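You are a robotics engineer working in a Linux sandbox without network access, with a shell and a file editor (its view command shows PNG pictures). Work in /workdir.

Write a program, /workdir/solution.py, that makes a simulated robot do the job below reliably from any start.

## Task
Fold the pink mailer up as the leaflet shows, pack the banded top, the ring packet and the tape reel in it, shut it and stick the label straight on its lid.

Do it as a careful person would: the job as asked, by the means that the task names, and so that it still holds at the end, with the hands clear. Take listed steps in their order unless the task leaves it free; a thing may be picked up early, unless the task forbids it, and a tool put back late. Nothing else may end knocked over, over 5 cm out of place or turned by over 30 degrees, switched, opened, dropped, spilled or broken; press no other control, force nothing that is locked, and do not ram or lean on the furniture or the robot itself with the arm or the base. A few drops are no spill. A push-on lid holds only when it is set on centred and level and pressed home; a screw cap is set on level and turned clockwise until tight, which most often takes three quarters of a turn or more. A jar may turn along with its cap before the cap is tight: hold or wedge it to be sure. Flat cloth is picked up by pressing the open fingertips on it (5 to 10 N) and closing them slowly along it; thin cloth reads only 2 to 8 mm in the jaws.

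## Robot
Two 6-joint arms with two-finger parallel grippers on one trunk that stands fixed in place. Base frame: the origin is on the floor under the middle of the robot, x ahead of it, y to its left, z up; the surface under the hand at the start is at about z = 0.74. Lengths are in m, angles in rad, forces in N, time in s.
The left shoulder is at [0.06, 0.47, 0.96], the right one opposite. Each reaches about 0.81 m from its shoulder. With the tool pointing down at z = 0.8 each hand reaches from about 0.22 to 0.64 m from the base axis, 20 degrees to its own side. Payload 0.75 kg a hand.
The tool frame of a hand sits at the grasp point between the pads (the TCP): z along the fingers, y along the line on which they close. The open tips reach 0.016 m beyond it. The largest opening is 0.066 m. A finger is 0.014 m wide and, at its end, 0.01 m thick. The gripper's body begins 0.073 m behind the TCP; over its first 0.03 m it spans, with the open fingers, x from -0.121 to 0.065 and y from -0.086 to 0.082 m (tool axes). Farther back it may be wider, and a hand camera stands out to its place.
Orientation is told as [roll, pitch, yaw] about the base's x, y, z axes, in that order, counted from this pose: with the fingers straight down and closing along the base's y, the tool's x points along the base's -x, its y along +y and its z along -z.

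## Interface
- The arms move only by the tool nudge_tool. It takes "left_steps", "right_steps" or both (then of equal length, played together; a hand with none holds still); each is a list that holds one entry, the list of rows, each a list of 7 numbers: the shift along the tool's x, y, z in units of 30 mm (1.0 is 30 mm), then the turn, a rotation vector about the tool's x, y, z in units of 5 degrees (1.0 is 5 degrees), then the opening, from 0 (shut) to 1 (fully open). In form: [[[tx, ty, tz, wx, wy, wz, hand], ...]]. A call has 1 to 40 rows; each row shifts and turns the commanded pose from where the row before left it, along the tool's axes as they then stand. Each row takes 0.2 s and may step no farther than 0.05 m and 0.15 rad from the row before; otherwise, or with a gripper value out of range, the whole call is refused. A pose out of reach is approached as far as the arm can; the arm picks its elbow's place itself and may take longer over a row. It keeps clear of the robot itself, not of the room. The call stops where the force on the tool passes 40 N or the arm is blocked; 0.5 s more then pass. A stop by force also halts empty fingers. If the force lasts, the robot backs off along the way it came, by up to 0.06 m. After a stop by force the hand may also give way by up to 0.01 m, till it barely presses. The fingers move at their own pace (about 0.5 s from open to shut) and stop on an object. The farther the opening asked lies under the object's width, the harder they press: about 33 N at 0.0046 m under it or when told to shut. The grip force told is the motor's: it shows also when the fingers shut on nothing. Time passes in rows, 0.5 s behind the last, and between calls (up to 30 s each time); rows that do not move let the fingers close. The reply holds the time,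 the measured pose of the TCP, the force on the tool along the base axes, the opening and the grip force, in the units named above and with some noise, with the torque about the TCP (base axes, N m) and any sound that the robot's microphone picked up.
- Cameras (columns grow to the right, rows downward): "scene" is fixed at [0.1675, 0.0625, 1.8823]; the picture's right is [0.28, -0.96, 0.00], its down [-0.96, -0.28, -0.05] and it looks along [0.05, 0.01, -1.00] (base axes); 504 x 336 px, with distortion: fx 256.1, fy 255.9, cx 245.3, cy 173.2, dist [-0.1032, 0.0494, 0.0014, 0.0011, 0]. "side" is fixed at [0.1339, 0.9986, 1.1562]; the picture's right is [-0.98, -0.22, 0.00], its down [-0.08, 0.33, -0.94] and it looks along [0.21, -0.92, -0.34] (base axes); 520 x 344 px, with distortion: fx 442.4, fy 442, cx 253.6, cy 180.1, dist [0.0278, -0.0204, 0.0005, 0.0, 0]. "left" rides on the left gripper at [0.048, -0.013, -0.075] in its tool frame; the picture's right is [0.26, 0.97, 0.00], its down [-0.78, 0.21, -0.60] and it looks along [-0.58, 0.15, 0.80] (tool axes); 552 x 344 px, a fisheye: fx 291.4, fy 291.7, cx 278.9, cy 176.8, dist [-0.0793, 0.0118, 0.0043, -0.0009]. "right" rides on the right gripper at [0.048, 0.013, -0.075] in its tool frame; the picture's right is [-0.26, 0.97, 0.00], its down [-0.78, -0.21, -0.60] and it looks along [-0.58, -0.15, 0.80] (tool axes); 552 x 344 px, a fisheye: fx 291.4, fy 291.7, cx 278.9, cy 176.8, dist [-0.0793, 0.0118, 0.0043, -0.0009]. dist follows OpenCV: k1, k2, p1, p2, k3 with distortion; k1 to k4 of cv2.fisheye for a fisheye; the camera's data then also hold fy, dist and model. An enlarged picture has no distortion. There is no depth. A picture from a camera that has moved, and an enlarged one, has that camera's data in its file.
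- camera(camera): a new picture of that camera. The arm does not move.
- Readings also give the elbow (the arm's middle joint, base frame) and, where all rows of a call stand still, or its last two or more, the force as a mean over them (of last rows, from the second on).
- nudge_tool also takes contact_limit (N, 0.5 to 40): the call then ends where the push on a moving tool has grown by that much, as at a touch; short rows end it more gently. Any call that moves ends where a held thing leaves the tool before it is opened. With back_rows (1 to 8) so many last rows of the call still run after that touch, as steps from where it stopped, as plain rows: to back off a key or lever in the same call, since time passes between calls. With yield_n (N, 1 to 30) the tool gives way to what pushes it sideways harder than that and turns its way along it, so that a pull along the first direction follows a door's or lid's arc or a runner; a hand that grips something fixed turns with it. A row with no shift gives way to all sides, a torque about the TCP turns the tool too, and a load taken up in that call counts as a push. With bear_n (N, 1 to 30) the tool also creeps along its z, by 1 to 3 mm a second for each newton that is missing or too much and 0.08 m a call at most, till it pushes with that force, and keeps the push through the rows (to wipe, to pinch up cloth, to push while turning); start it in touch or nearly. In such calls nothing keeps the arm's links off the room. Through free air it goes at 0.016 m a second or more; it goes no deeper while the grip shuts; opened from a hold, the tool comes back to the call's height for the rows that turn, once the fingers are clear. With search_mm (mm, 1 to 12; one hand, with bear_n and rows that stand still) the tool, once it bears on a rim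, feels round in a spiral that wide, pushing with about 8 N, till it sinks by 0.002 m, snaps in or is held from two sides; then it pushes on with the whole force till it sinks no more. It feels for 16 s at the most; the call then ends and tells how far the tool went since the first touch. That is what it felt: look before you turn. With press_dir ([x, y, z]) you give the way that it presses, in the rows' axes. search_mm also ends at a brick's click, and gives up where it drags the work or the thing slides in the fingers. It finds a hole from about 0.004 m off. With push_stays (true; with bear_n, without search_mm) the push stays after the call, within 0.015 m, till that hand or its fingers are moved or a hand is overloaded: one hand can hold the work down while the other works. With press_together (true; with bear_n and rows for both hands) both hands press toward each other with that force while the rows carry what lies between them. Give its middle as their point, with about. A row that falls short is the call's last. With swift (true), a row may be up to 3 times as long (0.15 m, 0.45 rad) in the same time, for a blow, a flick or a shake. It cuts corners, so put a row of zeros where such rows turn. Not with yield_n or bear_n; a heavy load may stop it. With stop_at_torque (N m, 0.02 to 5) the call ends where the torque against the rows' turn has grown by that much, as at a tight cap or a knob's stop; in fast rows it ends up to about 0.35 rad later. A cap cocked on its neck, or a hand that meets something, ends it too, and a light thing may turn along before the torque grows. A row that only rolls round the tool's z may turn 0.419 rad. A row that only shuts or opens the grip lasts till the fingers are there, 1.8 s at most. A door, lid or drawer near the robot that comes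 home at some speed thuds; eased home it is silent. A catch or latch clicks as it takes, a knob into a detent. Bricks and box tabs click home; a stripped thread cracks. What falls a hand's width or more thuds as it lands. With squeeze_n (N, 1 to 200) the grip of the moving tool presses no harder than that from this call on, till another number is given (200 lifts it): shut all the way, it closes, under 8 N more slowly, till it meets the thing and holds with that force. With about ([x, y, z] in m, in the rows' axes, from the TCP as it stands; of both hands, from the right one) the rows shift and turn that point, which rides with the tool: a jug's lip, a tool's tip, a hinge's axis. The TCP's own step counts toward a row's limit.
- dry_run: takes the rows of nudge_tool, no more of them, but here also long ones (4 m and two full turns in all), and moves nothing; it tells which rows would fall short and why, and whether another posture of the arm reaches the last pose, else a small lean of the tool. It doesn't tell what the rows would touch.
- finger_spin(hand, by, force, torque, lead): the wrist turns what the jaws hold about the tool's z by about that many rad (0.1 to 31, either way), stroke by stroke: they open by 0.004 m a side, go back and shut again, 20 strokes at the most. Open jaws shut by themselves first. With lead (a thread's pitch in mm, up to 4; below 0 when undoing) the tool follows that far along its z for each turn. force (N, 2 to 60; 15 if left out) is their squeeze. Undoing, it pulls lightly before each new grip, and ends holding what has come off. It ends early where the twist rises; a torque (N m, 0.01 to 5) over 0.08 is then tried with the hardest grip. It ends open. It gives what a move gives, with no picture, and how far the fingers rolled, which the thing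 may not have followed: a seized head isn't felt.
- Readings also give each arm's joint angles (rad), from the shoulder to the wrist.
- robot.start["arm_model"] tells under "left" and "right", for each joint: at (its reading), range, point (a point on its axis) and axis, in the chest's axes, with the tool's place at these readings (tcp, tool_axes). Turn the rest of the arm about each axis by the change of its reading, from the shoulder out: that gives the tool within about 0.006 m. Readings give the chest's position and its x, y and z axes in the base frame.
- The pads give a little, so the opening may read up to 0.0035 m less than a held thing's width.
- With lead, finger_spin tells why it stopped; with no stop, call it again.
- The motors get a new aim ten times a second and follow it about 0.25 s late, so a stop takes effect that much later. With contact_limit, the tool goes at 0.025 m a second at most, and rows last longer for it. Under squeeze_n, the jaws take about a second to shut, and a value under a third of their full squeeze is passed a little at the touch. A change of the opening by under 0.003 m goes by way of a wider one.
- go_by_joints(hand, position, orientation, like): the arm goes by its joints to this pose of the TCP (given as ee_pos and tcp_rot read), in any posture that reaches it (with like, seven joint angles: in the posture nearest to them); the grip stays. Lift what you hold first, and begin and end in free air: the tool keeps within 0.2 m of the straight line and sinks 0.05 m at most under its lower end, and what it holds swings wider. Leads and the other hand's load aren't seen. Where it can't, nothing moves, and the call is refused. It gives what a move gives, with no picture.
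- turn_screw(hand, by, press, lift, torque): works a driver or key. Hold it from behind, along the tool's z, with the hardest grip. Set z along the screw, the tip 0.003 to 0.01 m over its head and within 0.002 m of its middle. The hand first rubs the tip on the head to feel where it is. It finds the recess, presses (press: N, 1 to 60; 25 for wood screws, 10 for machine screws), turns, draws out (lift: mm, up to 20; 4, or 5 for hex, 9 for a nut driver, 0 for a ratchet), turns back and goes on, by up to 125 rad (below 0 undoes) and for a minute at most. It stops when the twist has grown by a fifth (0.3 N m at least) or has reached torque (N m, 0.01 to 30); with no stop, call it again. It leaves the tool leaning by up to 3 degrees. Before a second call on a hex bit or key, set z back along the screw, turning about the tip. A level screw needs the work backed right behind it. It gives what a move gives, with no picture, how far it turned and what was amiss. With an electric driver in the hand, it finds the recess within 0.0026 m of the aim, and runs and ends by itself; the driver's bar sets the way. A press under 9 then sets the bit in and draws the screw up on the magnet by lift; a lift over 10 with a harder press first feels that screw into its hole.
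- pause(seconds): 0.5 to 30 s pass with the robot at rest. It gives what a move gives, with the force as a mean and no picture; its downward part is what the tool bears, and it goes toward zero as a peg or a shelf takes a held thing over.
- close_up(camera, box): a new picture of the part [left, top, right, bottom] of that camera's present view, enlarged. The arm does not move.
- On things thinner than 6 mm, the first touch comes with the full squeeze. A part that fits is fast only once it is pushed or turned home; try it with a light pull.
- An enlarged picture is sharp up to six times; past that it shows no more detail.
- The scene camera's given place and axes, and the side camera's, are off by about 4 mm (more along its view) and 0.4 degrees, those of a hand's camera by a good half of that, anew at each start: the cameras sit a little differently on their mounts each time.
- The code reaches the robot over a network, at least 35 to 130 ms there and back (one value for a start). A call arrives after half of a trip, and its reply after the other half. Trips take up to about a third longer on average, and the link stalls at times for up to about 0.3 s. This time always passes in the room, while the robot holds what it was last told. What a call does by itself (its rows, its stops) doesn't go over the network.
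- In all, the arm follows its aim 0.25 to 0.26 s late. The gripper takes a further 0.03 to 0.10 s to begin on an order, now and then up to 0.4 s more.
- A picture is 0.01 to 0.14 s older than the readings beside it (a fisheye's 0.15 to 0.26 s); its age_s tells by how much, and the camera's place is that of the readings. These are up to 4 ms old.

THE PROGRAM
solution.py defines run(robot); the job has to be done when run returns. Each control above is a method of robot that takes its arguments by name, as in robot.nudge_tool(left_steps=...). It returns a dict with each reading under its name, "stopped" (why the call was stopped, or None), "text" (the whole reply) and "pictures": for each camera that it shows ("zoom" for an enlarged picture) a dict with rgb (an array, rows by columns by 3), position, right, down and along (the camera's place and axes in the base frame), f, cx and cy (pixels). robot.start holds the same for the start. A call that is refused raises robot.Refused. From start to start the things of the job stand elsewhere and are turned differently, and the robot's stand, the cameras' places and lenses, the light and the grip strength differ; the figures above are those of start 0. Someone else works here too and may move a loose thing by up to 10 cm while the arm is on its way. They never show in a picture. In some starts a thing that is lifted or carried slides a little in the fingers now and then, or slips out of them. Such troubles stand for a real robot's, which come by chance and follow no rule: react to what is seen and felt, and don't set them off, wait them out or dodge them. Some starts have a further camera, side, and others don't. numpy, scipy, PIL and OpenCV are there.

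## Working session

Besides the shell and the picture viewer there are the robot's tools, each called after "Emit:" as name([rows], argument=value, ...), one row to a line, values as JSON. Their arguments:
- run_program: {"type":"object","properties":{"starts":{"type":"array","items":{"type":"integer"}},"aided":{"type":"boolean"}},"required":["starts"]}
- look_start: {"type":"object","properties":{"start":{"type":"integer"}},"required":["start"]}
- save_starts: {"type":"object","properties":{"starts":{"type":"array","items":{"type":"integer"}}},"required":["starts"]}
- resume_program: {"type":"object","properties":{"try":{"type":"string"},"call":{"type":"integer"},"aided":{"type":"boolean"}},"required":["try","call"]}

Start 0 reads:
time_s: 0.0
left_ee_pos: [0.3893, 0.3455, 1.0594]
left_tcp_rot: [0.004, 0.011, -0.002]
left_force: [0.0, 0.4, 0.2]
left_moment: [-0.01, -0.01, 0.02]
left_width: 0.0659
left_grip_force: 0.0
left_joint angles: [0.361, -0.017, 0.0, 1.595, 0.0, 1.578, 0.36]
left_elbow: [0.1144, 0.4509, 1.2616]
right_ee_pos: [0.2874, -0.0045, 0.9487]
right_tcp_rot: [-0.016, 0.009, 0.003]
right_force: [1.2, -0.3, -0.9]
right_moment: [-0.02, 0.0, 0.05]
right_width: 0.0661
right_grip_force: 0.0
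right_joint angles: [1.117, 0.62, 0.0, 1.023, 0.002, 1.517, 1.112]
right_elbow: [0.1567, -0.2691, 1.1696]
chest position: [0.0, -0.0, 0.9599]
chest axes: [[1.0, -0.0004, 0.0], [0.0004, 1.0, 0.0], [0.0, 0.0, 1.0]]
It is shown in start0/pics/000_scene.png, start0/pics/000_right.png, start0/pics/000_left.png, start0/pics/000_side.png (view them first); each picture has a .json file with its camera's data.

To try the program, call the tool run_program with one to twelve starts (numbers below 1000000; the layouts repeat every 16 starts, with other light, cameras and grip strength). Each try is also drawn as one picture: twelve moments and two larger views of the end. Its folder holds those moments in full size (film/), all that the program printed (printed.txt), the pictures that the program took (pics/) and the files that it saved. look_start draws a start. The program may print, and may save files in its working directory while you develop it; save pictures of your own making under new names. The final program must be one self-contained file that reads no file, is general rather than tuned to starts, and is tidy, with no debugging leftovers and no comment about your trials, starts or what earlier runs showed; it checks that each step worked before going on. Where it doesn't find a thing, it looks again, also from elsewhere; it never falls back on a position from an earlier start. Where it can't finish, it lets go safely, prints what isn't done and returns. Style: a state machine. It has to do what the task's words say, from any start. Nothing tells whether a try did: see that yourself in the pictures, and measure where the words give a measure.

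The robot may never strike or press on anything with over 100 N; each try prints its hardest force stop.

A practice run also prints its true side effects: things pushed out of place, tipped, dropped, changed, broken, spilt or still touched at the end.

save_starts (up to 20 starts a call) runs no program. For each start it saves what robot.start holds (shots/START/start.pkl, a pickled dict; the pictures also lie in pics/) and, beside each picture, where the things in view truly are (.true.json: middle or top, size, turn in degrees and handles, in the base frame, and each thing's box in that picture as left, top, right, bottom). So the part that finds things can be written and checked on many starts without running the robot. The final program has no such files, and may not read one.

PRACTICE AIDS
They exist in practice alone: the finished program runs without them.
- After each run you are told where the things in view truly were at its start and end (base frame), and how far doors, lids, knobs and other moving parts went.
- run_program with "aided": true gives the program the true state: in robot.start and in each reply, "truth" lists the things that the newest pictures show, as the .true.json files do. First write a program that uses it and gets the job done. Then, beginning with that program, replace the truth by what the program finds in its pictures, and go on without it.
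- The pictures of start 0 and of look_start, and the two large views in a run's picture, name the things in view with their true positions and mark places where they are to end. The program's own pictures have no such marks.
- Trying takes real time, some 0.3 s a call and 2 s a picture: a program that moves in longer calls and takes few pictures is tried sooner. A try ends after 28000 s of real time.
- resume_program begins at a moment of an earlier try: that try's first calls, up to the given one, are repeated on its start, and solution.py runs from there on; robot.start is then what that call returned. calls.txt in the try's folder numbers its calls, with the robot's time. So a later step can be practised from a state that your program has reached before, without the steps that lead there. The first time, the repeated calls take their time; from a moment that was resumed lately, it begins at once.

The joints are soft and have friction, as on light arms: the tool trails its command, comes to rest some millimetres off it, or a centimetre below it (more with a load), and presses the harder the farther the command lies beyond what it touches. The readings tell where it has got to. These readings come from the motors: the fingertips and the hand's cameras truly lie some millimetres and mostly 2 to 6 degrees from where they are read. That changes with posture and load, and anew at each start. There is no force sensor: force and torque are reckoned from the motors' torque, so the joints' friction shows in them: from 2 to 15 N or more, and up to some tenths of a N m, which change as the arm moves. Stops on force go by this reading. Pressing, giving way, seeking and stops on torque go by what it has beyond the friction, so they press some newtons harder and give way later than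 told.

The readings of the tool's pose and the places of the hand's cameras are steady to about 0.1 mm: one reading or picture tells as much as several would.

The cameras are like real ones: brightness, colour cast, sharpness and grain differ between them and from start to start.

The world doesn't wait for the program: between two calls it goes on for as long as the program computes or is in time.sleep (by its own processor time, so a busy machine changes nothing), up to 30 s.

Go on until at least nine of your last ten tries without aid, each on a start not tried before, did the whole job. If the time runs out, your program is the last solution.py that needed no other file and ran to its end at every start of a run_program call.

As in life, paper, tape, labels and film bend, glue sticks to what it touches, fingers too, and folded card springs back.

```bash
cd /workdir; ls -laR . | head -50; cat start0/pics/*.json; nproc; free -g; python3 -V; pip list 2>/dev/null
```

```text
.:
total 16
drwxr-xr-x  4 agent agent 4096 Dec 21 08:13 .
drwxr-xr-x 22 root  root  4096 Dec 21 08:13 ..
drwxr-xr-x  2 agent agent 4096 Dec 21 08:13 pics
drwxr-xr-x  3 agent agent 4096 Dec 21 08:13 start0

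./pics:
total 8
drwxr-xr-x 2 agent agent 4096 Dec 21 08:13 .
drwxr-xr-x 4 agent agent 4096 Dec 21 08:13 ..

./start0:
total 12
drwxr-xr-x 3 agent agent 4096 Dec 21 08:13 .
drwxr-xr-x 4 agent agent 4096 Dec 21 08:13 ..
drwxr-xr-x 2 agent agent 4096 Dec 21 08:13 pics

./start0/pics:
total 1008
drwxr-xr-x 2 agent agent   4096 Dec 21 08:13 .
drwxr-xr-x 3 agent agent   4096 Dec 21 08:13 ..
-rw-r--r-- 1 agent agent    274 Jan  1  1970 000_left.json
-rw-r--r-- 1 agent agent 245190 Jan  1  1970 000_left.png
-rw-r--r-- 1 agent agent    277 Jan  1  1970 000_right.json
-rw-r--r-- 1 agent agent 252427 Jan  1  1970 000_right.png
-rw-r--r-- 1 agent agent    274 Jan  1  1970 000_scene.json
-rw-r--r-- 1 agent agent 241632 Jan  1  1970 000_scene.png
-rw-r--r-- 1 agent agent    274 Jan  1  1970 000_side.json
-rw-r--r-- 1 agent agent 263900 Jan  1  1970 000_side.png
{"position": [0.3425, 0.3319, 1.1352], "right": [-0.255, 0.9669, 0.0053], "down": [0.7818, 0.2031, 0.5896], "along": [0.5689, 0.1545, -0.8077], "f": 291.4, "cx": 278.9, "cy": 176.8, "fy": 291.7, "dist": [-0.0793, 0.0118, 0.0043, -0.0009], "model": "fisheye", "age_s": 0.216}{"position": [0.2406, 0.0101, 1.0234], "right": [0.2518, 0.9676, -0.0177], "down": [0.7812, -0.1925, 0.5939], "along": [0.5713, -0.1633, -0.8044], "f": 291.4, "cx": 278.9, "cy": 176.8, "fy": 291.7, "dist": [-0.0793, 0.0118, 0.0043, -0.0009], "model": "fisheye", "age_s": 0.209}{"position": [0.1675, 0.0625, 1.8823], "right": [0.2775, -0.9607, 0.0], "down": [-0.9593, -0.2771, -0.054], "along": [0.0519, 0.015, -0.9985], "f": 256.1, "cx": 245.3, "cy": 173.2, "fy": 255.9, "dist": [-0.1032, 0.0494, 0.0014, 0.0011, 0], "model": "radial", "age_s": 0.022}{"position": [0.1339, 0.9986, 1.1562], "right": [-0.9753, -0.2208, 0.0], "down": [-0.0756, 0.3339, -0.9396], "along":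 [0.2074, -0.9164, -0.3423], "f": 442.4, "cx": 253.6, "cy": 180.1, "fy": 442.0, "dist": [0.0278, -0.0204, 0.0005, 0.0, 0], "model": "radial", "age_s": 0.038}2
               total        used        free      shared  buff/cache   available
Mem:               3           0           3           0           0           3
Swap:              0           0           0
Python 3.13.15
```

View /workdir/start0/pics/000_scene.png

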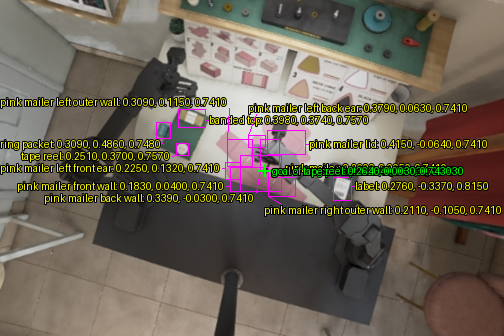

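View /workdir/start0/pics/000_right.png

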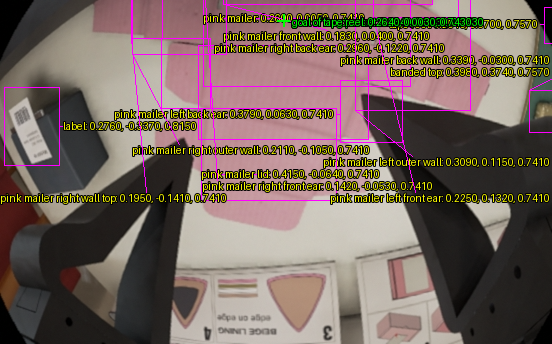

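View /workdir/start0/pics/000_left.png

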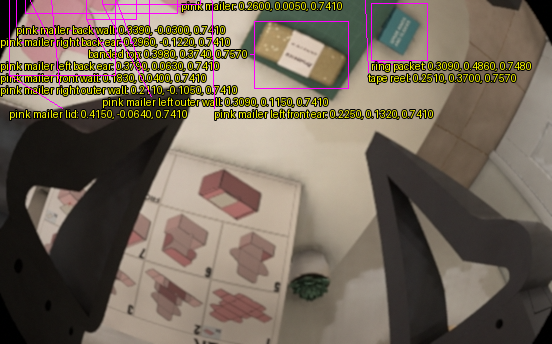

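View /workdir/start0/pics/000_side.png

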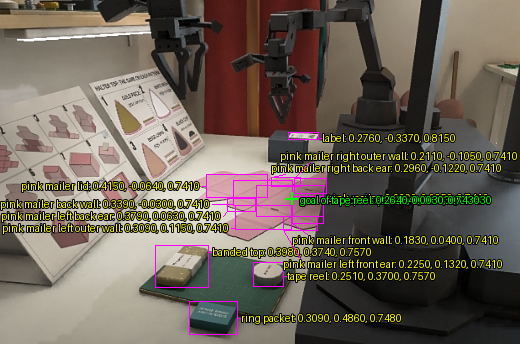

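Emit:
save_starts(starts=[0,1,2,3,4,5,6,7,8,9,10,11,12,13,14,15])

```text
shots/0: start.pkl, pics/000_scene.true.json, pics/000_right.true.json, pics/000_left.true.json, pics/000_side.true.json
shots/1: start.pkl, pics/000_scene.true.json, pics/000_right.true.json, pics/000_left.true.json, pics/000_side.true.json
shots/2: start.pkl, pics/000_scene.true.json, pics/000_right.true.json, pics/000_left.true.json, pics/000_side.true.json
shots/3: start.pkl, pics/000_scene.true.json, pics/000_right.true.json, pics/000_left.true.json, pics/000_side.true.json
shots/4: start.pkl, pics/000_scene.true.json, pics/000_right.true.json, pics/000_left.true.json, pics/000_side.true.json
shots/5: start.pkl, pics/000_scene.true.json, pics/000_right.true.json, pics/000_left.true.json, pics/000_side.true.json
shots/6: start.pkl, pics/000_scene.true.json, pics/000_right.true.json, pics/000_left.true.json, pics/000_side.true.json
shots/7: start.pkl, pics/000_scene.true.json, pics/000_right.true.json, pics/000_left.true.json, pics/000_side.true.json
shots/8: start.pkl, pics/000_scene.true.json, pics/000_right.true.json, pics/000_left.true.json, pics/000_side.true.json
shots/9: start.pkl, pics/000_scene.true.json, pics/000_right.true.json, pics/000_left.true.json, pics/000_side.true.json
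shots/10: start.pkl, pics/000_scene.true.json, pics/000_right.true.json, pics/000_left.true.json, pics/000_side.true.json
shots/11: start.pkl, pics/000_scene.true.json, pics/000_right.true.json, pics/000_left.true.json, pics/000_side.true.json
shots/12: start.pkl, pics/000_scene.true.json, pics/000_right.true.json, pics/000_left.true.json, pics/000_side.true.json
shots/13: start.pkl, pics/000_scene.true.json, pics/000_right.true.json, pics/000_left.true.json, pics/000_side.true.json
shots/14: start.pkl, pics/000_scene.true.json, pics/000_right.true.json, pics/000_left.true.json, pics/000_side.true.json
shots/15: start.pkl, pics/000_scene.true.json, pics/000_right.true.json, pics/000_left.true.json, pics/000_side.true.json
```

```bash
cd /workdir; ls shots/0 shots/0/pics; cat shots/0/pics/000_scene.true.json; echo; python3 -c "
import pickle
d=pickle.load(open('shots/0/start.pkl','rb'))
for k,v in d.items():
    if k=='pictures':
        for c,p in v.items(): print(c,{a:(b.shape if hasattr(b,'shape') else b) for a,b in p.items()})
    else: print(k,repr(v))
"; python3 -c "import cv2,scipy,numpy;print(cv2.__version__,scipy.__version__,numpy.__version__)"; python3 -c "import matplotlib" ; python3 -c "import mujoco"
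```

```text
shots/0:
pics
start.pkl

shots/0/pics:
000_left.json
000_left.png
000_left.true.json
000_right.json
000_right.png
000_right.true.json
000_scene.json
000_scene.png
000_scene.true.json
000_side.json
000_side.png
000_side.true.json
{"time_s": 0.0, "things": [{"name": "pink mailer", "centre": [0.26, 0.005, 0.741], "size": [0.166, 0.098, 0.003], "yaw": -114.0, "tilt": 0, "foot_top_z": [0.74, 0.743], "box": [240, 155, 281, 191]}, {"name": "banded top", "centre": [0.398, 0.374, 0.757], "size": [0.115, 0.05, 0.017], "yaw": -94.0, "tilt": 0, "foot_top_z": [0.749, 0.766], "box": [178, 109, 205, 127]}, {"name": "pink mailer inside", "top": [0.264, 0.003, 0.743], "size": [0.122, 0.071], "yaw": -114.0}, {"name": "ring packet", "centre": [0.309, 0.486, 0.748], "size": [0.058, 0.042, 0.016], "yaw": 176.0, "tilt": 0, "foot_top_z": [0.74, 0.756], "box": [156, 122, 170, 138]}, {"name": "tape reel", "centre": [0.251, 0.37, 0.757], "size": [0.05, 0.05, 0.016], "yaw": -98.0, "tilt": 0, "foot_top_z": [0.749, 0.765], "box": [176, 143, 188, 155]}, {"name": "label", "centre": [0.276, -0.337, 0.815], "size": [0.06, 0.085, 0.0], "yaw": -91.0, "tilt": 0, "foot_top_z": [0.814, 0.816], "box": [333, 177, 351, 200]}, {"name": "pink mailer back wall", "centre": [0.339, -0.03, 0.741], "moves": "turns", "axis": [-0.41, -0.91, 0.0], "pivot": [0.305, -0.015, 0.741], "now": -0.0, "shut_open": [90.0, 0.0], "box": [260, 139, 279, 171]}, {"name": "pink mailer right back ear", "centre": [0.296, -0.122, 0.741], "handles": [[0.286, -0.134, 0.741]], "moves": "turns", "axis": [-0.91, 0.41, 0.0], "pivot": [0.307, -0.103, 0.741], "now": 0.0, "shut_open": [90.0, 0.0]}, {"name": "pink mailer left back ear", "centre": [0.379, 0.063, 0.741], "handles": [[0.381, 0.079, 0.741]], "moves": "turns", "axis": [0.91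, -0.41, 0.0], "pivot": [0.372, 0.043, 0.741], "now": 0.0, "shut_open": [90.0, 0.0], "box": [248, 135, 265, 147]}, {"name": "pink mailer front wall", "centre": [0.183, 0.04, 0.741], "moves": "turns", "axis": [0.41, 0.91, 0.0], "pivot": [0.216, 0.025, 0.741], "now": -0.0, "shut_open": [90.0, 0.0], "box": [230, 167, 268, 191]}, {"name": "pink mailer right outer wall", "centre": [0.211, -0.105, 0.741], "moves": "turns", "axis": [-0.91, 0.41, 0.0], "pivot": [0.226, -0.071, 0.741], "now": -0.0, "shut_open": [90.0, 0.0], "box": [268, 177, 295, 196]}, {"name": "pink mailer left outer wall", "centre": [0.309, 0.115, 0.741], "moves": "turns", "axis": [0.91, -0.41, 0.0], "pivot": [0.294, 0.081, 0.741], "now": -0.0, "shut_open": [90.0, 0.0], "box": [227, 139, 252, 166]}, {"name": "pink mailer lid", "centre": [0.415, -0.064, 0.741], "moves": "turns", "axis": [-0.41, -0.91, 0.0], "pivot": [0.372, -0.045, 0.741], "now": -0.0, "shut_open": [90.0, 0.0], "box": [267, 130, 305, 154]}, {"name": "pink mailer right front ear", "centre": [0.142, -0.053, 0.741], "handles": [[0.139, -0.069, 0.741]], "moves": "turns", "axis": [-0.91, 0.41, 0.0], "pivot": [0.149, -0.033, 0.741], "now": -0.0, "shut_open": [90.0, 0.0]}, {"name": "pink mailer left front ear", "centre": [0.225, 0.132, 0.741], "handles": [[0.235, 0.145, 0.741]], "moves": "turns", "axis": [0.91, -0.41, 0.0], "pivot": [0.214, 0.113, 0.741], "now": -0.0, "shut_open": [90.0, 0.0], "box": [225, 162, 240, 179]}, {"name": "pink mailer right wall top", "centre": [0.195, -0.141, 0.741], "moves": "turns", "axis": [-0.91, 0.41, 0.0], "pivot": [0.197, -0.138, 0.741], "now": 0.0, "shut_open": [90.0, 0.0]}]}
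stopped None
text 'time_s: 0.0\nleft_ee_pos: [0.3893, 0.3455, 1.0594]\nleft_tcp_rot: [0.004, 0.011, -0.002]\nleft_force: [0.0, 0.4, 0.2]\nleft_moment: [-0.01, -0.01, 0.02]\nleft_width: 0.0659\nleft_grip_force: 0.0\nleft_joint angles: [0.361, -0.017, 0.0, 1.595, 0.0, 1.578, 0.36]\nleft_elbow: [0.1144, 0.4509, 1.2616]\nright_ee_pos: [0.2874, -0.0045, 0.9487]\nright_tcp_rot: [-0.016, 0.009, 0.003]\nright_force: [1.2, -0.3, -0.9]\nright_moment: [-0.02, 0.0, 0.05]\nright_width: 0.0661\nright_grip_force: 0.0\nright_joint angles: [1.117, 0.62, 0.0, 1.023, 0.002, 1.517, 1.112]\nright_elbow: [0.1567, -0.2691, 1.1696]\nchest position: [0.0, -0.0, 0.9599]\nchest axes: [[1.0, -0.0004, 0.0], [0.0004, 1.0, 0.0], [0.0, 0.0, 1.0]]'
time_s 0.0
left_ee_pos [0.3893, 0.3455, 1.0594]
left_tcp_rot [0.004, 0.011, -0.002]
left_force [0.0, 0.4, 0.2]
left_moment [-0.01, -0.01, 0.02]
left_width 0.0659
left_grip_force 0.0
left_joint angles [0.361, -0.017, 0.0, 1.595, 0.0, 1.578, 0.36]
left_elbow [0.1144, 0.4509, 1.2616]
right_ee_pos [0.2874, -0.0045, 0.9487]
right_tcp_rot [-0.016, 0.009, 0.003]
right_force [1.2, -0.3, -0.9]
right_moment [-0.02, 0.0, 0.05]
right_width 0.0661
right_grip_force 0.0
right_joint angles [1.117, 0.62, 0.0, 1.023, 0.002, 1.517, 1.112]
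right_elbow [0.1567, -0.2691, 1.1696]
chest position [0.0, -0.0, 0.9599]
chest axes [[1.0, -0.0004, 0.0], [0.0004, 1.0, 0.0], [0.0, 0.0, 1.0]]
scene {'position': (3,), 'right': (3,), 'down': (3,), 'along': (3,), 'f': 256.1, 'cx': 245.3, 'cy': 173.2, 'fy': 255.9, 'dist': (5,), 'model': 'radial', 'age_s': 0.022, 'rgb': (336, 504, 3)}
right {'position': (3,), 'right': (3,), 'down': (3,), 'along': (3,), 'f': 291.4, 'cx': 278.9, 'cy': 176.8, 'fy': 291.7, 'dist': (4,), 'model': 'fisheye', 'age_s': 0.209, 'rgb': (344, 552, 3)}
left {'position': (3,), 'right': (3,), 'down': (3,), 'along': (3,), 'f': 291.4, 'cx': 278.9, 'cy': 176.8, 'fy': 291.7, 'dist': (4,), 'model': 'fisheye', 'age_s': 0.216, 'rgb': (344, 552, 3)}
side {'position': (3,), 'right': (3,), 'down': (3,), 'along': (3,), 'f': 442.4, 'cx': 253.6, 'cy': 180.1, 'fy': 442.0, 'dist': (5,), 'model': 'radial', 'age_s': 0.038, 'rgb': (344, 520, 3)}
arm_model {'left': {'at': [0.36146, -0.01763, 0.00017, 1.59471, 0.00017, 1.57708, 0.35989], 'range': [[-3.05433, 3.05433], [-1.81514, 1.22173], [0.0, 0.0], [0.03491, 3.10669], [-3.05433, 3.05433], [-1.8326, 2.19911], [-3.05433, 3.05433]], 'point': [[0.06, 0.47, -0.048], [0.06, 0.47, 0.0], [0.06, 0.47, 0.0], [0.1107, 0.4508, 0.301], [0.2978, 0.3801, 0.2998], [0.3913, 0.3447, 0.2991], [0.3901, 0.3452, 0.1944]], 'axis': [[0.0, 0.0, -1.0], [0.3536, 0.9354, 0.0], [0.0, 0.0, 0.0], [0.3536, 0.9354, 0.0], [-0.9354, 0.3536, 0.0062], [0.3536, 0.9354, -0.0002], [0.0118, -0.0042, 0.9999]], 'slides': [False, False, False, False, False, False, False], 'tcp': [0.3891, 0.3456, 0.0994], 'tool_axes': [[-0.9999, 0.0008, 0.011], [0.0009, 1.0, 0.0042], [-0.011, 0.0042, -0.9999]]}, 'right': {'at': [1.11631, 0.61907, 0.0, 1.02311, 0.00175, 1.51704, 1.11108], 'range': [[-3.05433, 3.05433], [-1.81514, 1.22173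], [0.0, 0.0], [0.03491, 3.10669], [-3.05433, 3.05433], [-1.8326, 2.19911], [-3.05433, 3.05433]], 'point': [[0.06, -0.47, -0.0481], [0.06, -0.47, 0.0], [0.06, -0.47, 0.0], [0.1577, -0.27, 0.2098], [0.2453, -0.0908, 0.1955], [0.2891, -0.0011, 0.1883], [0.2881, -0.0027, 0.0836]], 'axis': [[0.0, 0.0, 1.0], [-0.8985, 0.439, 0.0], [0.0, 0.0, 0.0], [-0.8985, 0.439, 0.0], [0.4378, 0.8962, -0.0714], [-0.8985, 0.4391, 0.0017], [-0.0093, -0.0152, -0.9998]], 'slides': [False, False, False, False, False, False, False], 'tcp': [0.2873, -0.0042, -0.0114], 'tool_axes': [[-1.0, -0.0043, 0.0086], [-0.0045, 0.9999, -0.0152], [-0.0085, -0.0152, -0.9998]]}}
4.12.0 1.16.1 2.3.5Traceback (most recent call last):
  File "<string>", line 1, in <module>
    import matplotlib
ModuleNotFoundError: No module named 'matplotlib'
```

```bash
cd /workdir; mkdir -p v; python3 -c "
import pickle,cv2,numpy as np
ims=[]
for s in range(16):
    d=pickle.load(open(f'shots/{s}/start.pkl','rb'))
    print(s,list(d['pictures']),d['left_ee_pos'],d['right_ee_pos'],d['chest position'],d['pictures']['scene']['position'],d['pictures']['scene']['f'],d['pictures']['scene']['rgb'].shape)
    ims.append(cv2.resize(d['pictures']['scene']['rgb'],(504,336)))
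g=np.vstack([np.hstack(ims[i*4:i*4+4]) for i in range(4)])
cv2.imwrite('v/all.png',g[:,:,::-1])
d=pickle.load(open(f'shots/0/start.pkl','rb'))
for c in d['pictures']:
    cv2.imwrite(f'v/s0_{c}.png',cv2.resize(d['pictures'][c]['rgb'],None,fx=3,fy=3,interpolation=cv2.INTER_CUBIC)[:,:,::-1])
import json
for s in range(16):
    T={}
    for c in ['scene','left','right','side']:
        try:
            for t in json.load(open(f'shots/{s}/pics/000_{c}.true.json'))['things']: T[t['name']]=t
        except Exception as e: pass
    print(s)
    for n in ['pink mailer','pink mailer inside','banded top','ring packet','tape reel','label']:
        t=T.get(n)
        if t: print('   ',n,t.get('centre',t.get('top')),t['size'],t['yaw'])
    print('   ',[n for n in T if not n.startswith('pink mailer')])
"
```

```text
0 ['scene', 'right', 'left', 'side'] [0.3893, 0.3455, 1.0594] [0.2874, -0.0045, 0.9487] [0.0, -0.0, 0.9599] [0.1675 0.0625 1.8823] 256.1 (336, 504, 3)
1 ['scene', 'right', 'left', 'side'] [0.3422, 0.4654, 0.9918] [0.2853, 0.0347, 0.9476] [0.0002, 0.0, 0.9599] [-0.0294  0.1094  2.1927] 412.6 (336, 504, 3)
2 ['scene', 'right', 'left', 'side'] [0.4111, 0.363, 1.064] [0.287, -0.0061, 0.9485] [-0.0, -0.0, 0.96] [0.0554 0.2619 2.1548] 402.7 (336, 504, 3)
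3 ['scene', 'right', 'left', 'side'] [0.37, 0.3075, 0.9923] [0.3504, -0.0367, 1.0111] [0.0001, 0.0, 0.9599] [0.1637 0.2389 1.8367] 259.3 (336, 504, 3)
4 ['scene', 'right', 'left', 'side'] [0.4265, 0.3053, 1.0412] [0.281, -0.0639, 1.0507] [0.0002, -0.0, 0.9601] [-0.08    0.2244  2.1056] 412.6 (336, 504, 3)
5 ['scene', 'right', 'left', 'side'] [0.4085, 0.3738, 0.9758] [0.2875, -0.0206, 1.0362] [0.0002, -0.0001, 0.9599] [0.1658 0.145  1.8468] 326.8 (336, 504, 3)
6 ['scene', 'right', 'left', 'side'] [0.4006, 0.3262, 0.9848] [0.2763, -0.0829, 1.0688] [-0.0, -0.0, 0.96] [ 0.1663 -0.0494  1.8543] 393.8 (336, 504, 3)
7 ['scene', 'right', 'left', 'side'] [0.3633, 0.2058, 0.9901] [0.3469, -0.0613, 1.0054] [-0.0002, -0.0001, 0.9599] [0.1732 0.2813 1.802 ] 265.1 (336, 504, 3)
8 ['scene', 'right', 'left', 'side'] [0.4215, 0.3332, 1.0278] [0.2877, -0.0255, 1.043] [0.0, 0.0001, 0.96] [0.2    0.1805 1.9111] 315.3 (336, 504, 3)
9 ['scene', 'right', 'left', 'side'] [0.3166, 0.3987, 1.0558] [0.2872, 0.0216, 0.9478] [-0.0001, -0.0, 0.9599] [0.1912 0.1762 1.8741] 371.1 (336, 504, 3)
10 ['scene', 'right', 'left', 'side'] [0.3443, 0.4643, 0.9924] [0.2874, 0.0105, 0.9485] [-0.0, 0.0001, 0.9597] [0.1719 0.0881 1.8934] 292.7 (336, 504, 3)
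11 ['scene', 'right', 'left', 'side'] [0.4682, 0.3593, 0.997] [0.3481, -0.0558, 0.9797] [0.0001, 0.0001, 0.9599] [0.1913 0.192  1.841 ] 296.6 (336, 504, 3)
12 ['scene', 'right', 'left', 'side'] [0.3609, 0.4155, 1.0539] [0.2864, -0.0329, 1.0698] [0.0001, 0.0001, 0.9599] [0.1443 0.23   1.873 ] 272.3 (336, 504, 3)
13 ['scene', 'right', 'left', 'side'] [0.3777, 0.2427, 1.0392] [0.3335, -0.1148, 1.0484] [0.0001, 0.0, 0.9599] [0.0551 0.2173 1.8095] 271.5 (336, 504, 3)
14 ['scene', 'right', 'left', 'side'] [0.4118, 0.3855, 1.0537] [0.2868, 0.0115, 0.9479] [-0.0, -0.0001, 0.9601] [-0.0467  0.5171  2.1288] 412.6 (336, 504, 3)
15 ['scene', 'right', 'left', 'side'] [0.3612, 0.4515, 0.9797] [0.2885, -0.007, 1.0512] [-0.0, -0.0001, 0.9602] [0.2477 0.0697 1.8904] 330.5 (336, 504, 3)
0
    pink mailer [0.26, 0.005, 0.741] [0.166, 0.098, 0.003] -114.0
    pink mailer inside [0.264, 0.003, 0.743] [0.122, 0.071] -114.0
    banded top [0.398, 0.374, 0.757] [0.115, 0.05, 0.017] -94.0
    ring packet [0.309, 0.486, 0.748] [0.058, 0.042, 0.016] 176.0
    tape reel [0.251, 0.37, 0.757] [0.05, 0.05, 0.016] -98.0
    label [0.276, -0.337, 0.815] [0.06, 0.085, 0.0] -91.0
    ['banded top', 'ring packet', 'tape reel', 'label']
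1
    pink mailer [0.307, 0.043, 0.741] [0.166, 0.098, 0.003] -75.0
    pink mailer inside [0.311, 0.044, 0.743] [0.122, 0.071] -75.0
    banded top [0.451, 0.558, 0.748] [0.115, 0.05, 0.017] 163.0
    ring packet [0.35, 0.44, 0.757] [0.058, 0.042, 0.016] -98.0
    tape reel [0.263, 0.293, 0.75] [0.05, 0.05, 0.016] 0.0
    label [0.329, -0.308, 0.815] [0.06, 0.085, 0.0] -92.0
    ['banded top', 'ring packet', 'tape reel', 'label', 'small green board']
2
    pink mailer [0.247, -0.004, 0.741] [0.166, 0.098, 0.003] -64.0
    pink mailer inside [0.251, -0.002, 0.743] [0.122, 0.071] -64.0
    banded top [0.423, 0.333, 0.757] [0.115, 0.05, 0.017] -91.0
    ring packet [0.35, 0.359, 0.757] [0.058, 0.042, 0.016] -103.0
    tape reel [0.276, 0.321, 0.757] [0.05, 0.05, 0.016] -95.0
    label [0.274, -0.375, 0.815] [0.06, 0.085, 0.0] -90.0
    ['banded top', 'ring packet', 'tape reel', 'label']
3
    pink mailer [0.327, -0.014, 0.741] [0.166, 0.098, 0.003] -125.0
    pink mailer inside [0.33, -0.016, 0.743] [0.122, 0.071] -125.0
    banded top [0.421, 0.354, 0.757] [0.115, 0.05, 0.017] -90.0
    ring packet [0.439, 0.49, 0.748] [0.058, 0.042, 0.016] -4.0
    tape reel [0.275, 0.341, 0.757] [0.05, 0.05, 0.016] -94.0
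    label [0.324, -0.325, 0.815] [0.06, 0.085, 0.0] -90.0
    ['banded top', 'ring packet', 'tape reel', 'label', 'small green board']
4
    pink mailer [0.295, -0.067, 0.741] [0.166, 0.098, 0.003] -112.0
    pink mailer inside [0.298, -0.068, 0.743] [0.122, 0.071] -112.0
    banded top [0.434, 0.316, 0.757] [0.115, 0.05, 0.017] -83.0
    ring packet [0.358, 0.332, 0.757] [0.058, 0.042, 0.016] -95.0
    tape reel [0.291, 0.283, 0.757] [0.05, 0.05, 0.016] -87.0
    label [0.328, -0.437, 0.815] [0.06, 0.085, 0.0] -89.0
    ['banded top', 'ring packet', 'tape reel', 'label', 'small green board']
5
    pink mailer [0.334, 0.048, 0.741] [0.166, 0.098, 0.003] -101.0
    pink mailer inside [0.338, 0.047, 0.743] [0.122, 0.071] -101.0
    banded top [0.447, 0.372, 0.757] [0.115, 0.05, 0.017] -83.0
    ring packet [0.372, 0.389, 0.757] [0.058, 0.042, 0.016] -95.0
    tape reel [0.304, 0.341, 0.757] [0.05, 0.05, 0.016] -87.0
    label [0.325, -0.325, 0.815] [0.06, 0.085, 0.0] -90.0
    ['banded top', 'ring packet', 'tape reel', 'label', 'small green board']
6
    pink mailer [0.382, -0.034, 0.741] [0.166, 0.098, 0.003] -126.0
    pink mailer inside [0.386, -0.036, 0.743] [0.122, 0.071] -126.0
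    banded top [0.478, 0.328, 0.757] [0.115, 0.05, 0.017] -102.0
    ring packet [0.412, 0.368, 0.757] [0.058, 0.042, 0.016] -114.0
    tape reel [0.332, 0.345, 0.757] [0.05, 0.05, 0.016] -106.0
    label [0.325, -0.375, 0.815] [0.06, 0.085, 0.0] -90.0
    ['banded top', 'ring packet', 'tape reel', 'label', 'small green board']
7
    pink mailer [0.33, -0.059, 0.741] [0.166, 0.098, 0.003] -112.0
    pink mailer inside [0.333, -0.061, 0.743] [0.122, 0.071] -112.0
    banded top [0.418, 0.318, 0.757] [0.115, 0.05, 0.017] -94.0
    ring packet [0.347, 0.349, 0.757] [0.058, 0.042, 0.016] -106.0
    tape reel [0.271, 0.314, 0.757] [0.05, 0.05, 0.016] -98.0
    label [0.275, -0.375, 0.815] [0.06, 0.085, 0.0] -90.0
    ['banded top', 'ring packet', 'tape reel', 'label', 'small green board']
8
    pink mailer [0.299, 0.013, 0.741] [0.166, 0.098, 0.003] -63.0
    pink mailer inside [0.302, 0.015, 0.743] [0.122, 0.071] -63.0
    banded top [0.469, 0.357, 0.757] [0.115, 0.05, 0.017] -84.0
    ring packet [0.395, 0.529, 0.748] [0.058, 0.042, 0.016] 124.0
    tape reel [0.325, 0.326, 0.757] [0.05, 0.05, 0.016] -88.0
    label [0.326, -0.347, 0.815] [0.06, 0.085, 0.0] -88.0
    ['banded top', 'ring packet', 'tape reel', 'label', 'small green board']
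9
    pink mailer [0.355, 0.087, 0.741] [0.166, 0.098, 0.003] -82.0
    pink mailer inside [0.359, 0.087, 0.743] [0.122, 0.071] -82.0
    banded top [0.426, 0.525, 0.754] [0.115, 0.05, 0.017] 14.0
    ring packet [0.505, 0.423, 0.757] [0.058, 0.042, 0.016] -113.0
    tape reel [0.426, 0.398, 0.757] [0.05, 0.05, 0.016] -105.0
    label [0.375, -0.325, 0.815] [0.06, 0.085, 0.0] -90.0
    ['banded top', 'ring packet', 'tape reel', 'label']
10
    pink mailer [0.326, 0.057, 0.741] [0.166, 0.098, 0.003] -69.0
    pink mailer inside [0.33, 0.059, 0.743] [0.122, 0.071] -69.0
    banded top [0.422, 0.396, 0.757] [0.115, 0.05, 0.017] -81.0
    ring packet [0.268, 0.511, 0.748] [0.058, 0.042, 0.016] -83.0
    tape reel [0.279, 0.359, 0.757] [0.05, 0.05, 0.016] -85.0
    label [0.274, -0.325, 0.815] [0.06, 0.085, 0.0] -90.0
    ['banded top', 'ring packet', 'tape reel', 'label', 'small green board']
11
    pink mailer [0.348, -0.078, 0.741] [0.166, 0.098, 0.003] -119.0
    pink mailer inside [0.352, -0.08, 0.743] [0.122, 0.071] -119.0
    banded top [0.537, 0.413, 0.754] [0.115, 0.05, 0.017] -3.0
    ring packet [0.422, 0.336, 0.757] [0.058, 0.042, 0.016] -95.0
    tape reel [0.354, 0.288, 0.757] [0.05, 0.05, 0.016] -87.0
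    label [0.325, -0.364, 0.815] [0.06, 0.085, 0.0] -91.0
    ['banded top', 'ring packet', 'tape reel', 'label', 'small green board']
12
    pink mailer [0.313, -0.024, 0.741] [0.166, 0.098, 0.003] -114.0
    pink mailer inside [0.317, -0.026, 0.743] [0.122, 0.071] -114.0
    banded top [0.413, 0.353, 0.757] [0.115, 0.05, 0.017] -89.0
    ring packet [0.278, 0.512, 0.748] [0.058, 0.042, 0.016] 108.0
    tape reel [0.267, 0.335, 0.757] [0.05, 0.05, 0.016] -93.0
    label [0.274, -0.325, 0.815] [0.06, 0.085, 0.0] -90.0
    ['banded top', 'ring packet', 'tape reel', 'label', 'small green board']
13
    pink mailer [0.296, -0.115, 0.741] [0.166, 0.098, 0.003] -110.0
    pink mailer inside [0.3, -0.117, 0.743] [0.122, 0.071] -110.0
    banded top [0.424, 0.33, 0.757] [0.115, 0.05, 0.017] -87.0
    ring packet [0.349, 0.351, 0.757] [0.058, 0.042, 0.016] -99.0
    tape reel [0.279, 0.306, 0.757] [0.05, 0.05, 0.016] -91.0
    label [0.274, -0.425, 0.815] [0.06, 0.085, 0.0] -90.0
    ['banded top', 'ring packet', 'tape reel', 'label', 'small green board']
14
    pink mailer [0.318, 0.046, 0.741] [0.166, 0.098, 0.003] -69.0
    pink mailer inside [0.322, 0.048, 0.743] [0.122, 0.071] -69.0
    banded top [0.425, 0.42, 0.757] [0.115, 0.05, 0.017] -86.0
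    ring packet [0.468, 0.588, 0.748] [0.058, 0.042, 0.016] 168.0
    tape reel [0.261, 0.298, 0.75] [0.05, 0.05, 0.016] -71.0
    label [0.325, -0.275, 0.815] [0.06, 0.085, 0.0] -90.0
    ['banded top', 'ring packet', 'tape reel', 'label']
15
    pink mailer [0.36, 0.106, 0.741] [0.166, 0.098, 0.003] -61.0
    pink mailer inside [0.364, 0.107, 0.743] [0.122, 0.071] -61.0
    banded top [0.475, 0.413, 0.757] [0.115, 0.05, 0.017] -85.0
    ring packet [0.474, 0.567, 0.748] [0.058, 0.042, 0.016] -56.0
    tape reel [0.33, 0.386, 0.757] [0.05, 0.05, 0.016] -89.0
    label [0.374, -0.275, 0.815] [0.06, 0.085, 0.0] -90.0
    ['banded top', 'ring packet', 'tape reel', 'label', 'small green board']
```

View /workdir/v/all.png

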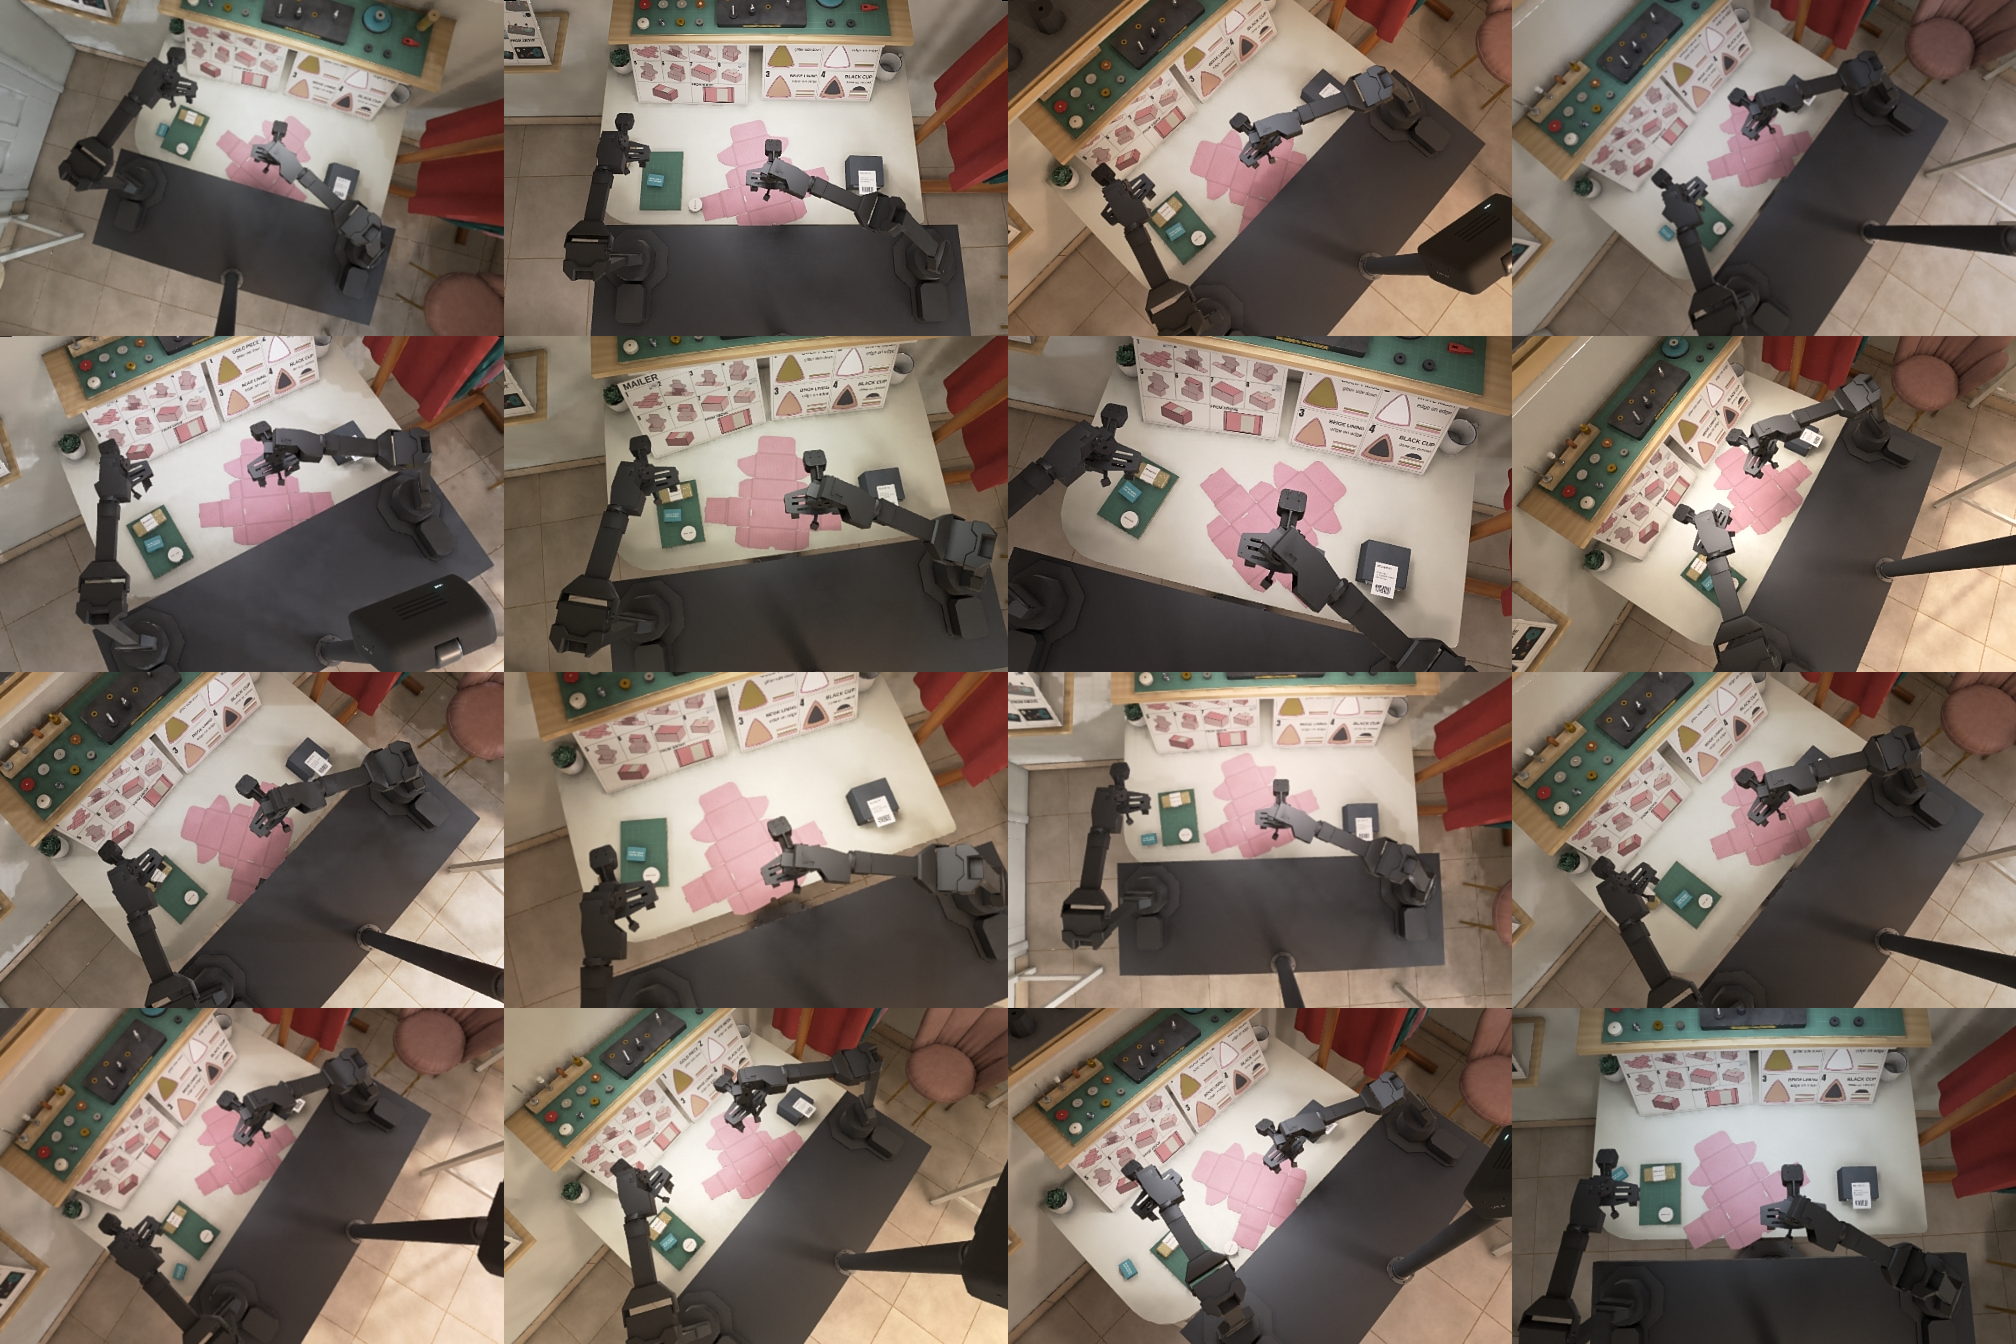

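```bash
cd /workdir; cat > solution.py <<'EOF'
import numpy as np, cv2, pickle
def run(robot):
    s=robot.start
    def save(n,r):
        pickle.dump(r,open(n+'.pkl','wb'))
    print([m for m in dir(robot) if not m.startswith('_')])
    r=robot.go_by_joints(hand='right',position=[0.35,-0.35,1.05],orientation=[0,0,0])
    print(r['text'])
    r=robot.go_by_joints(hand='left',position=[0.40,0.2,1.0],orientation=[0,-0.3,0])
    print(r['text'])
    r=robot.camera(camera='left'); save('a',r)
    r=robot.close_up(camera='left',box=[100,100,400,344]); save('a1',r)
    r=robot.go_by_joints(hand='left',position=[0.42,0.2,0.95],orientation=[0,-1.1,0])
    print(r['text'])
    r=robot.camera(camera='left'); save('b',r)
    r=robot.close_up(camera='left',box=[130,0,430,180]); save('b1',r)
    r=robot.go_by_joints(hand='left',position=[0.30,0.5,1.05],orientation=[0,0,0])
    r=robot.camera(camera='scene'); save('c',r)
    r=robot.close_up(camera='scene',box=[180,90,350,250]); save('c1',r)
    print(r['text'], {k:v for k,v in r['pictures']['zoom'].items() if k!='rgb'})
    r=robot.close_up(camera='scene',box=[110,20,190,80]); save('c2',r)
    r=robot.close_up(camera='scene',box=[180,10,260,70]); save('c3',r)
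    r=robot.close_up(camera='scene',box=[130,60,250,120]); save('c4',r)
    r=robot.close_up(camera='scene',box=[340,130,420,190]); save('c5',r)
    r=robot.camera(camera='side'); save('d',r)
EOF
```

```text
(no output)
```

Emit:
run_program(starts=[5], aided=true)

```text
start 5: the program ran to its end; ended at 9 s after 15 calls; force stops 0; side effects: none; picture: runs/002_start5/film.png
truly, at the start (base frame, m): pink mailer middle [0.334, 0.048, 0.741], turned -101.0 degrees; banded top middle [0.447, 0.372, 0.757], turned -83.0 degrees; pink mailer inside top [0.338, 0.047, 0.743], turned -101.0 degrees; ring packet middle [0.372, 0.389, 0.757], turned -95.0 degrees; tape reel middle [0.304, 0.341, 0.757], turned -87.0 degrees; label middle [0.325, -0.325, 0.815], turned -90.0 degrees; small green board middle [0.378, 0.369, 0.744], turned -87.0 degrees; pink mailer left inner wall middle [0.373, 0.243, 0.741], turned to 0.0 degrees (shut 90.0, open 0.0); pink mailer left wall top middle [0.365, 0.205, 0.741], turned to 0.0 degrees (shut 90.0, open 0.0); pink mailer right outer wall middle [0.31, -0.07, 0.741], turned to -0.0 degrees (shut 90.0, open 0.0); pink mailer right front ear middle [0.232, -0.035, 0.741], turned to -0.0 degrees (shut 90.0, open 0.0); pink mailer right wall top middle [0.302, -0.109, 0.741], turned to 0.0 degrees (shut 90.0, open 0.0); pink mailer front wall middle [0.25, 0.065, 0.741], turned to -0.0 degrees (shut 90.0, open 0.0); pink mailer left outer wall middle [0.357, 0.166, 0.741], turned to -0.0 degrees (shut 90.0, open 0.0); pink mailer right back ear middle [0.396, -0.068, 0.741], turned to 0.0 degrees (shut 90.0, open 0.0); pink mailer right inner wall middle [0.295, -0.147, 0.741], turned to 0.0 degrees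 (shut 90.0, open 0.0)
truly, at the end (base frame, m): pink mailer middle [0.334, 0.048, 0.741], turned -101.0 degrees; banded top middle [0.447, 0.372, 0.757], turned -83.0 degrees; pink mailer inside top [0.338, 0.047, 0.743], turned -101.0 degrees; ring packet middle [0.372, 0.389, 0.757], turned -95.0 degrees; tape reel middle [0.304, 0.341, 0.757], turned -87.0 degrees; label middle [0.325, -0.325, 0.815], turned -90.0 degrees; label feeder middle [0.365, -0.325, 0.777], turned -90.0 degrees; small green board middle [0.378, 0.369, 0.744], turned -87.0 degrees; pink mailer right inner wall middle [0.295, -0.147, 0.741], turned to 0.0 degrees (shut 90.0, open 0.0); pink mailer right wall top middle [0.302, -0.109, 0.741], turned to 0.0 degrees (shut 90.0, open 0.0); pink mailer left inner wall middle [0.373, 0.243, 0.741], turned to 0.0 degrees (shut 90.0, open 0.0); pink mailer right outer wall middle [0.31, -0.07, 0.741], turned to -0.0 degrees (shut 90.0, open 0.0); pink mailer right back ear middle [0.396, -0.068, 0.741], turned to 0.0 degrees (shut 90.0, open 0.0); pink mailer right lid wing middle [0.479, -0.082, 0.741], turned to 0.0 degrees (shut 90.0, open 0.0); pink mailer left wall top middle [0.365, 0.205, 0.741], turned to 0.0 degrees (shut 90.0, open 0.0); skirt on a hanger middle [0.548, -0.725, 1.092], turned -178.0 degrees
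truly, parts that move: pink mailer left inner wall turns from 90 (shut) to 0 (open) degrees: 0 at the start, 0 to 0 on the way, 0 at the end; pink mailer left wall top turns from 90 (shut) to 0 (open) degrees: 0 at the start, 0 to 0 on the way, 0 at the end; pink mailer right outer wall turns from 90 (shut) to 0 (open) degrees: -0 at the start, -0 to -0 on the way, -0 at the end; pink mailer right front ear turns from 90 (shut) to 0 (open) degrees: -0 at the start, -0 to -0 on the way, -0 at the end; pink mailer right wall top turns from 90 (shut) to 0 (open) degrees: 0 at the start, 0 to 0 on the way, 0 at the end; pink mailer front wall turns from 90 (shut) to 0 (open) degrees: -0 at the start, -0 to -0 on the way, -0 at the end; pink mailer left outer wall turns from 90 (shut) to 0 (open) degrees: -0 at the start, -0 to -0 on the way, -0 at the end; pink mailer right back ear turns from 90 (shut) to 0 (open) degrees: 0 at the start, 0 to 0 on the way, 0 at the end
['Refused', 'start']
time_s: 1.8
left_ee_pos: [0.4086, 0.3739, 0.9758]
left_tcp_rot: [0.004, 0.012, -0.002]
left_force: [0.0, 0.6, 0.0]
left_moment: [-0.07, -0.01, 0.05]
left_width: 0.0659
left_grip_force: 0.0
left_joint angles: [0.269, 0.054, 0.0, 1.789, 0.0, 1.312, 0.267]
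left_elbow: [0.1305, 0.4515, 1.2559]
right_ee_pos: [0.3506, -0.3494, 1.0437]
right_tcp_rot: [-0.011, 0.021, 0.002]
right_force: [6.4, 3.8, 1.9]
right_moment: [-0.13, 0.17, 0.01]
right_width: 0.066
right_grip_force: 0.1
right_joint angles: [0.394, -0.129, 0.0, 1.773, -0.002, 1.522, 0.391]
right_elbow: [0.0781, -0.4593, 1.2637]
chest position: [0.0002, -0.0001, 0.9599]
chest axes: [[1.0, -0.0001, 0.0], [0.0001, 1.0, 0.0], [0.0, 0.0, 1.0]]
time_s: 3.1
left_ee_pos: [0.3962, 0.203, 0.9925]
left_tcp_rot: [0.019, -0.278, -0.003]
left_force: [-4.7, 5.2, -0.8]
left_moment: [0.05, 0.13, 0.07]
left_width: 0.0659
left_grip_force: 0.1
left_joint angles: [0.766, 0.127, 0.0, 1.662, -0.222, 1.169, 0.833]
left_elbow: [0.1297, 0.4038, 1.2498]
right_ee_pos: [0.3503, -0.3495, 1.0435]
right_tcp_rot: [-0.011, 0.023, 0.002]
right_force: [6.5, 2.6, 2.0]
right_moment: [-0.16, 0.15, 0.0]
right_width: 0.066
right_grip_force: 0.1
right_joint angles: [0.394, -0.129, 0.0, 1.775, 0.0, 1.522, 0.391]
right_elbow: [0.0781, -0.4593, 1.2637]
chest position: [0.0002, -0.0001, 0.9599]
chest axes: [[1.0, 0.0, 0.0], [0.0, 1.0, 0.0], [0.0, 0.0, 1.0]]
time_s: 5.5
left_ee_pos: [0.4204, 0.2023, 0.9479]
left_tcp_rot: [0.016, -1.093, -0.002]
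left_force: [0.6, -1.4, 2.9]
left_moment: [0.05, -0.07, 0.19]
left_width: 0.0659
left_grip_force: 0.0
left_joint angles: [0.976, 0.168, 0.0, 2.161, -1.569, 0.838, 2.173]
left_elbow: [0.1221, 0.3815, 1.2451]
right_ee_pos: [0.3501, -0.3496, 1.0434]
right_tcp_rot: [-0.011, 0.023, 0.002]
right_force: [5.6, 2.1, 2.0]
right_moment: [-0.17, 0.13, 0.0]
right_width: 0.066
right_grip_force: 0.0
right_joint angles: [0.394, -0.131, 0.0, 1.775, 0.0, 1.522, 0.391]
right_elbow: [0.0781, -0.4593, 1.2637]
chest position: [0.0002, -0.0001, 0.9599]
chest axes: [[1.0, 0.0, 0.0], [0.0, 1.0, 0.0], [0.0, 0.0, 1.0]]
2.04 times; it has an f, cx and cy of its own {'position': array([0.1658, 0.145 , 1.8468]), 'right': array([-0.1372, -0.9905,  0.    ]), 'down': array([-0.9752,  0.1351, -0.1755]), 'along': array([ 0.1739, -0.0241, -0.9845]), 'f': 666.6, 'cx': 210.8, 'cy': 172.8, 'age_s': 0.054}
```

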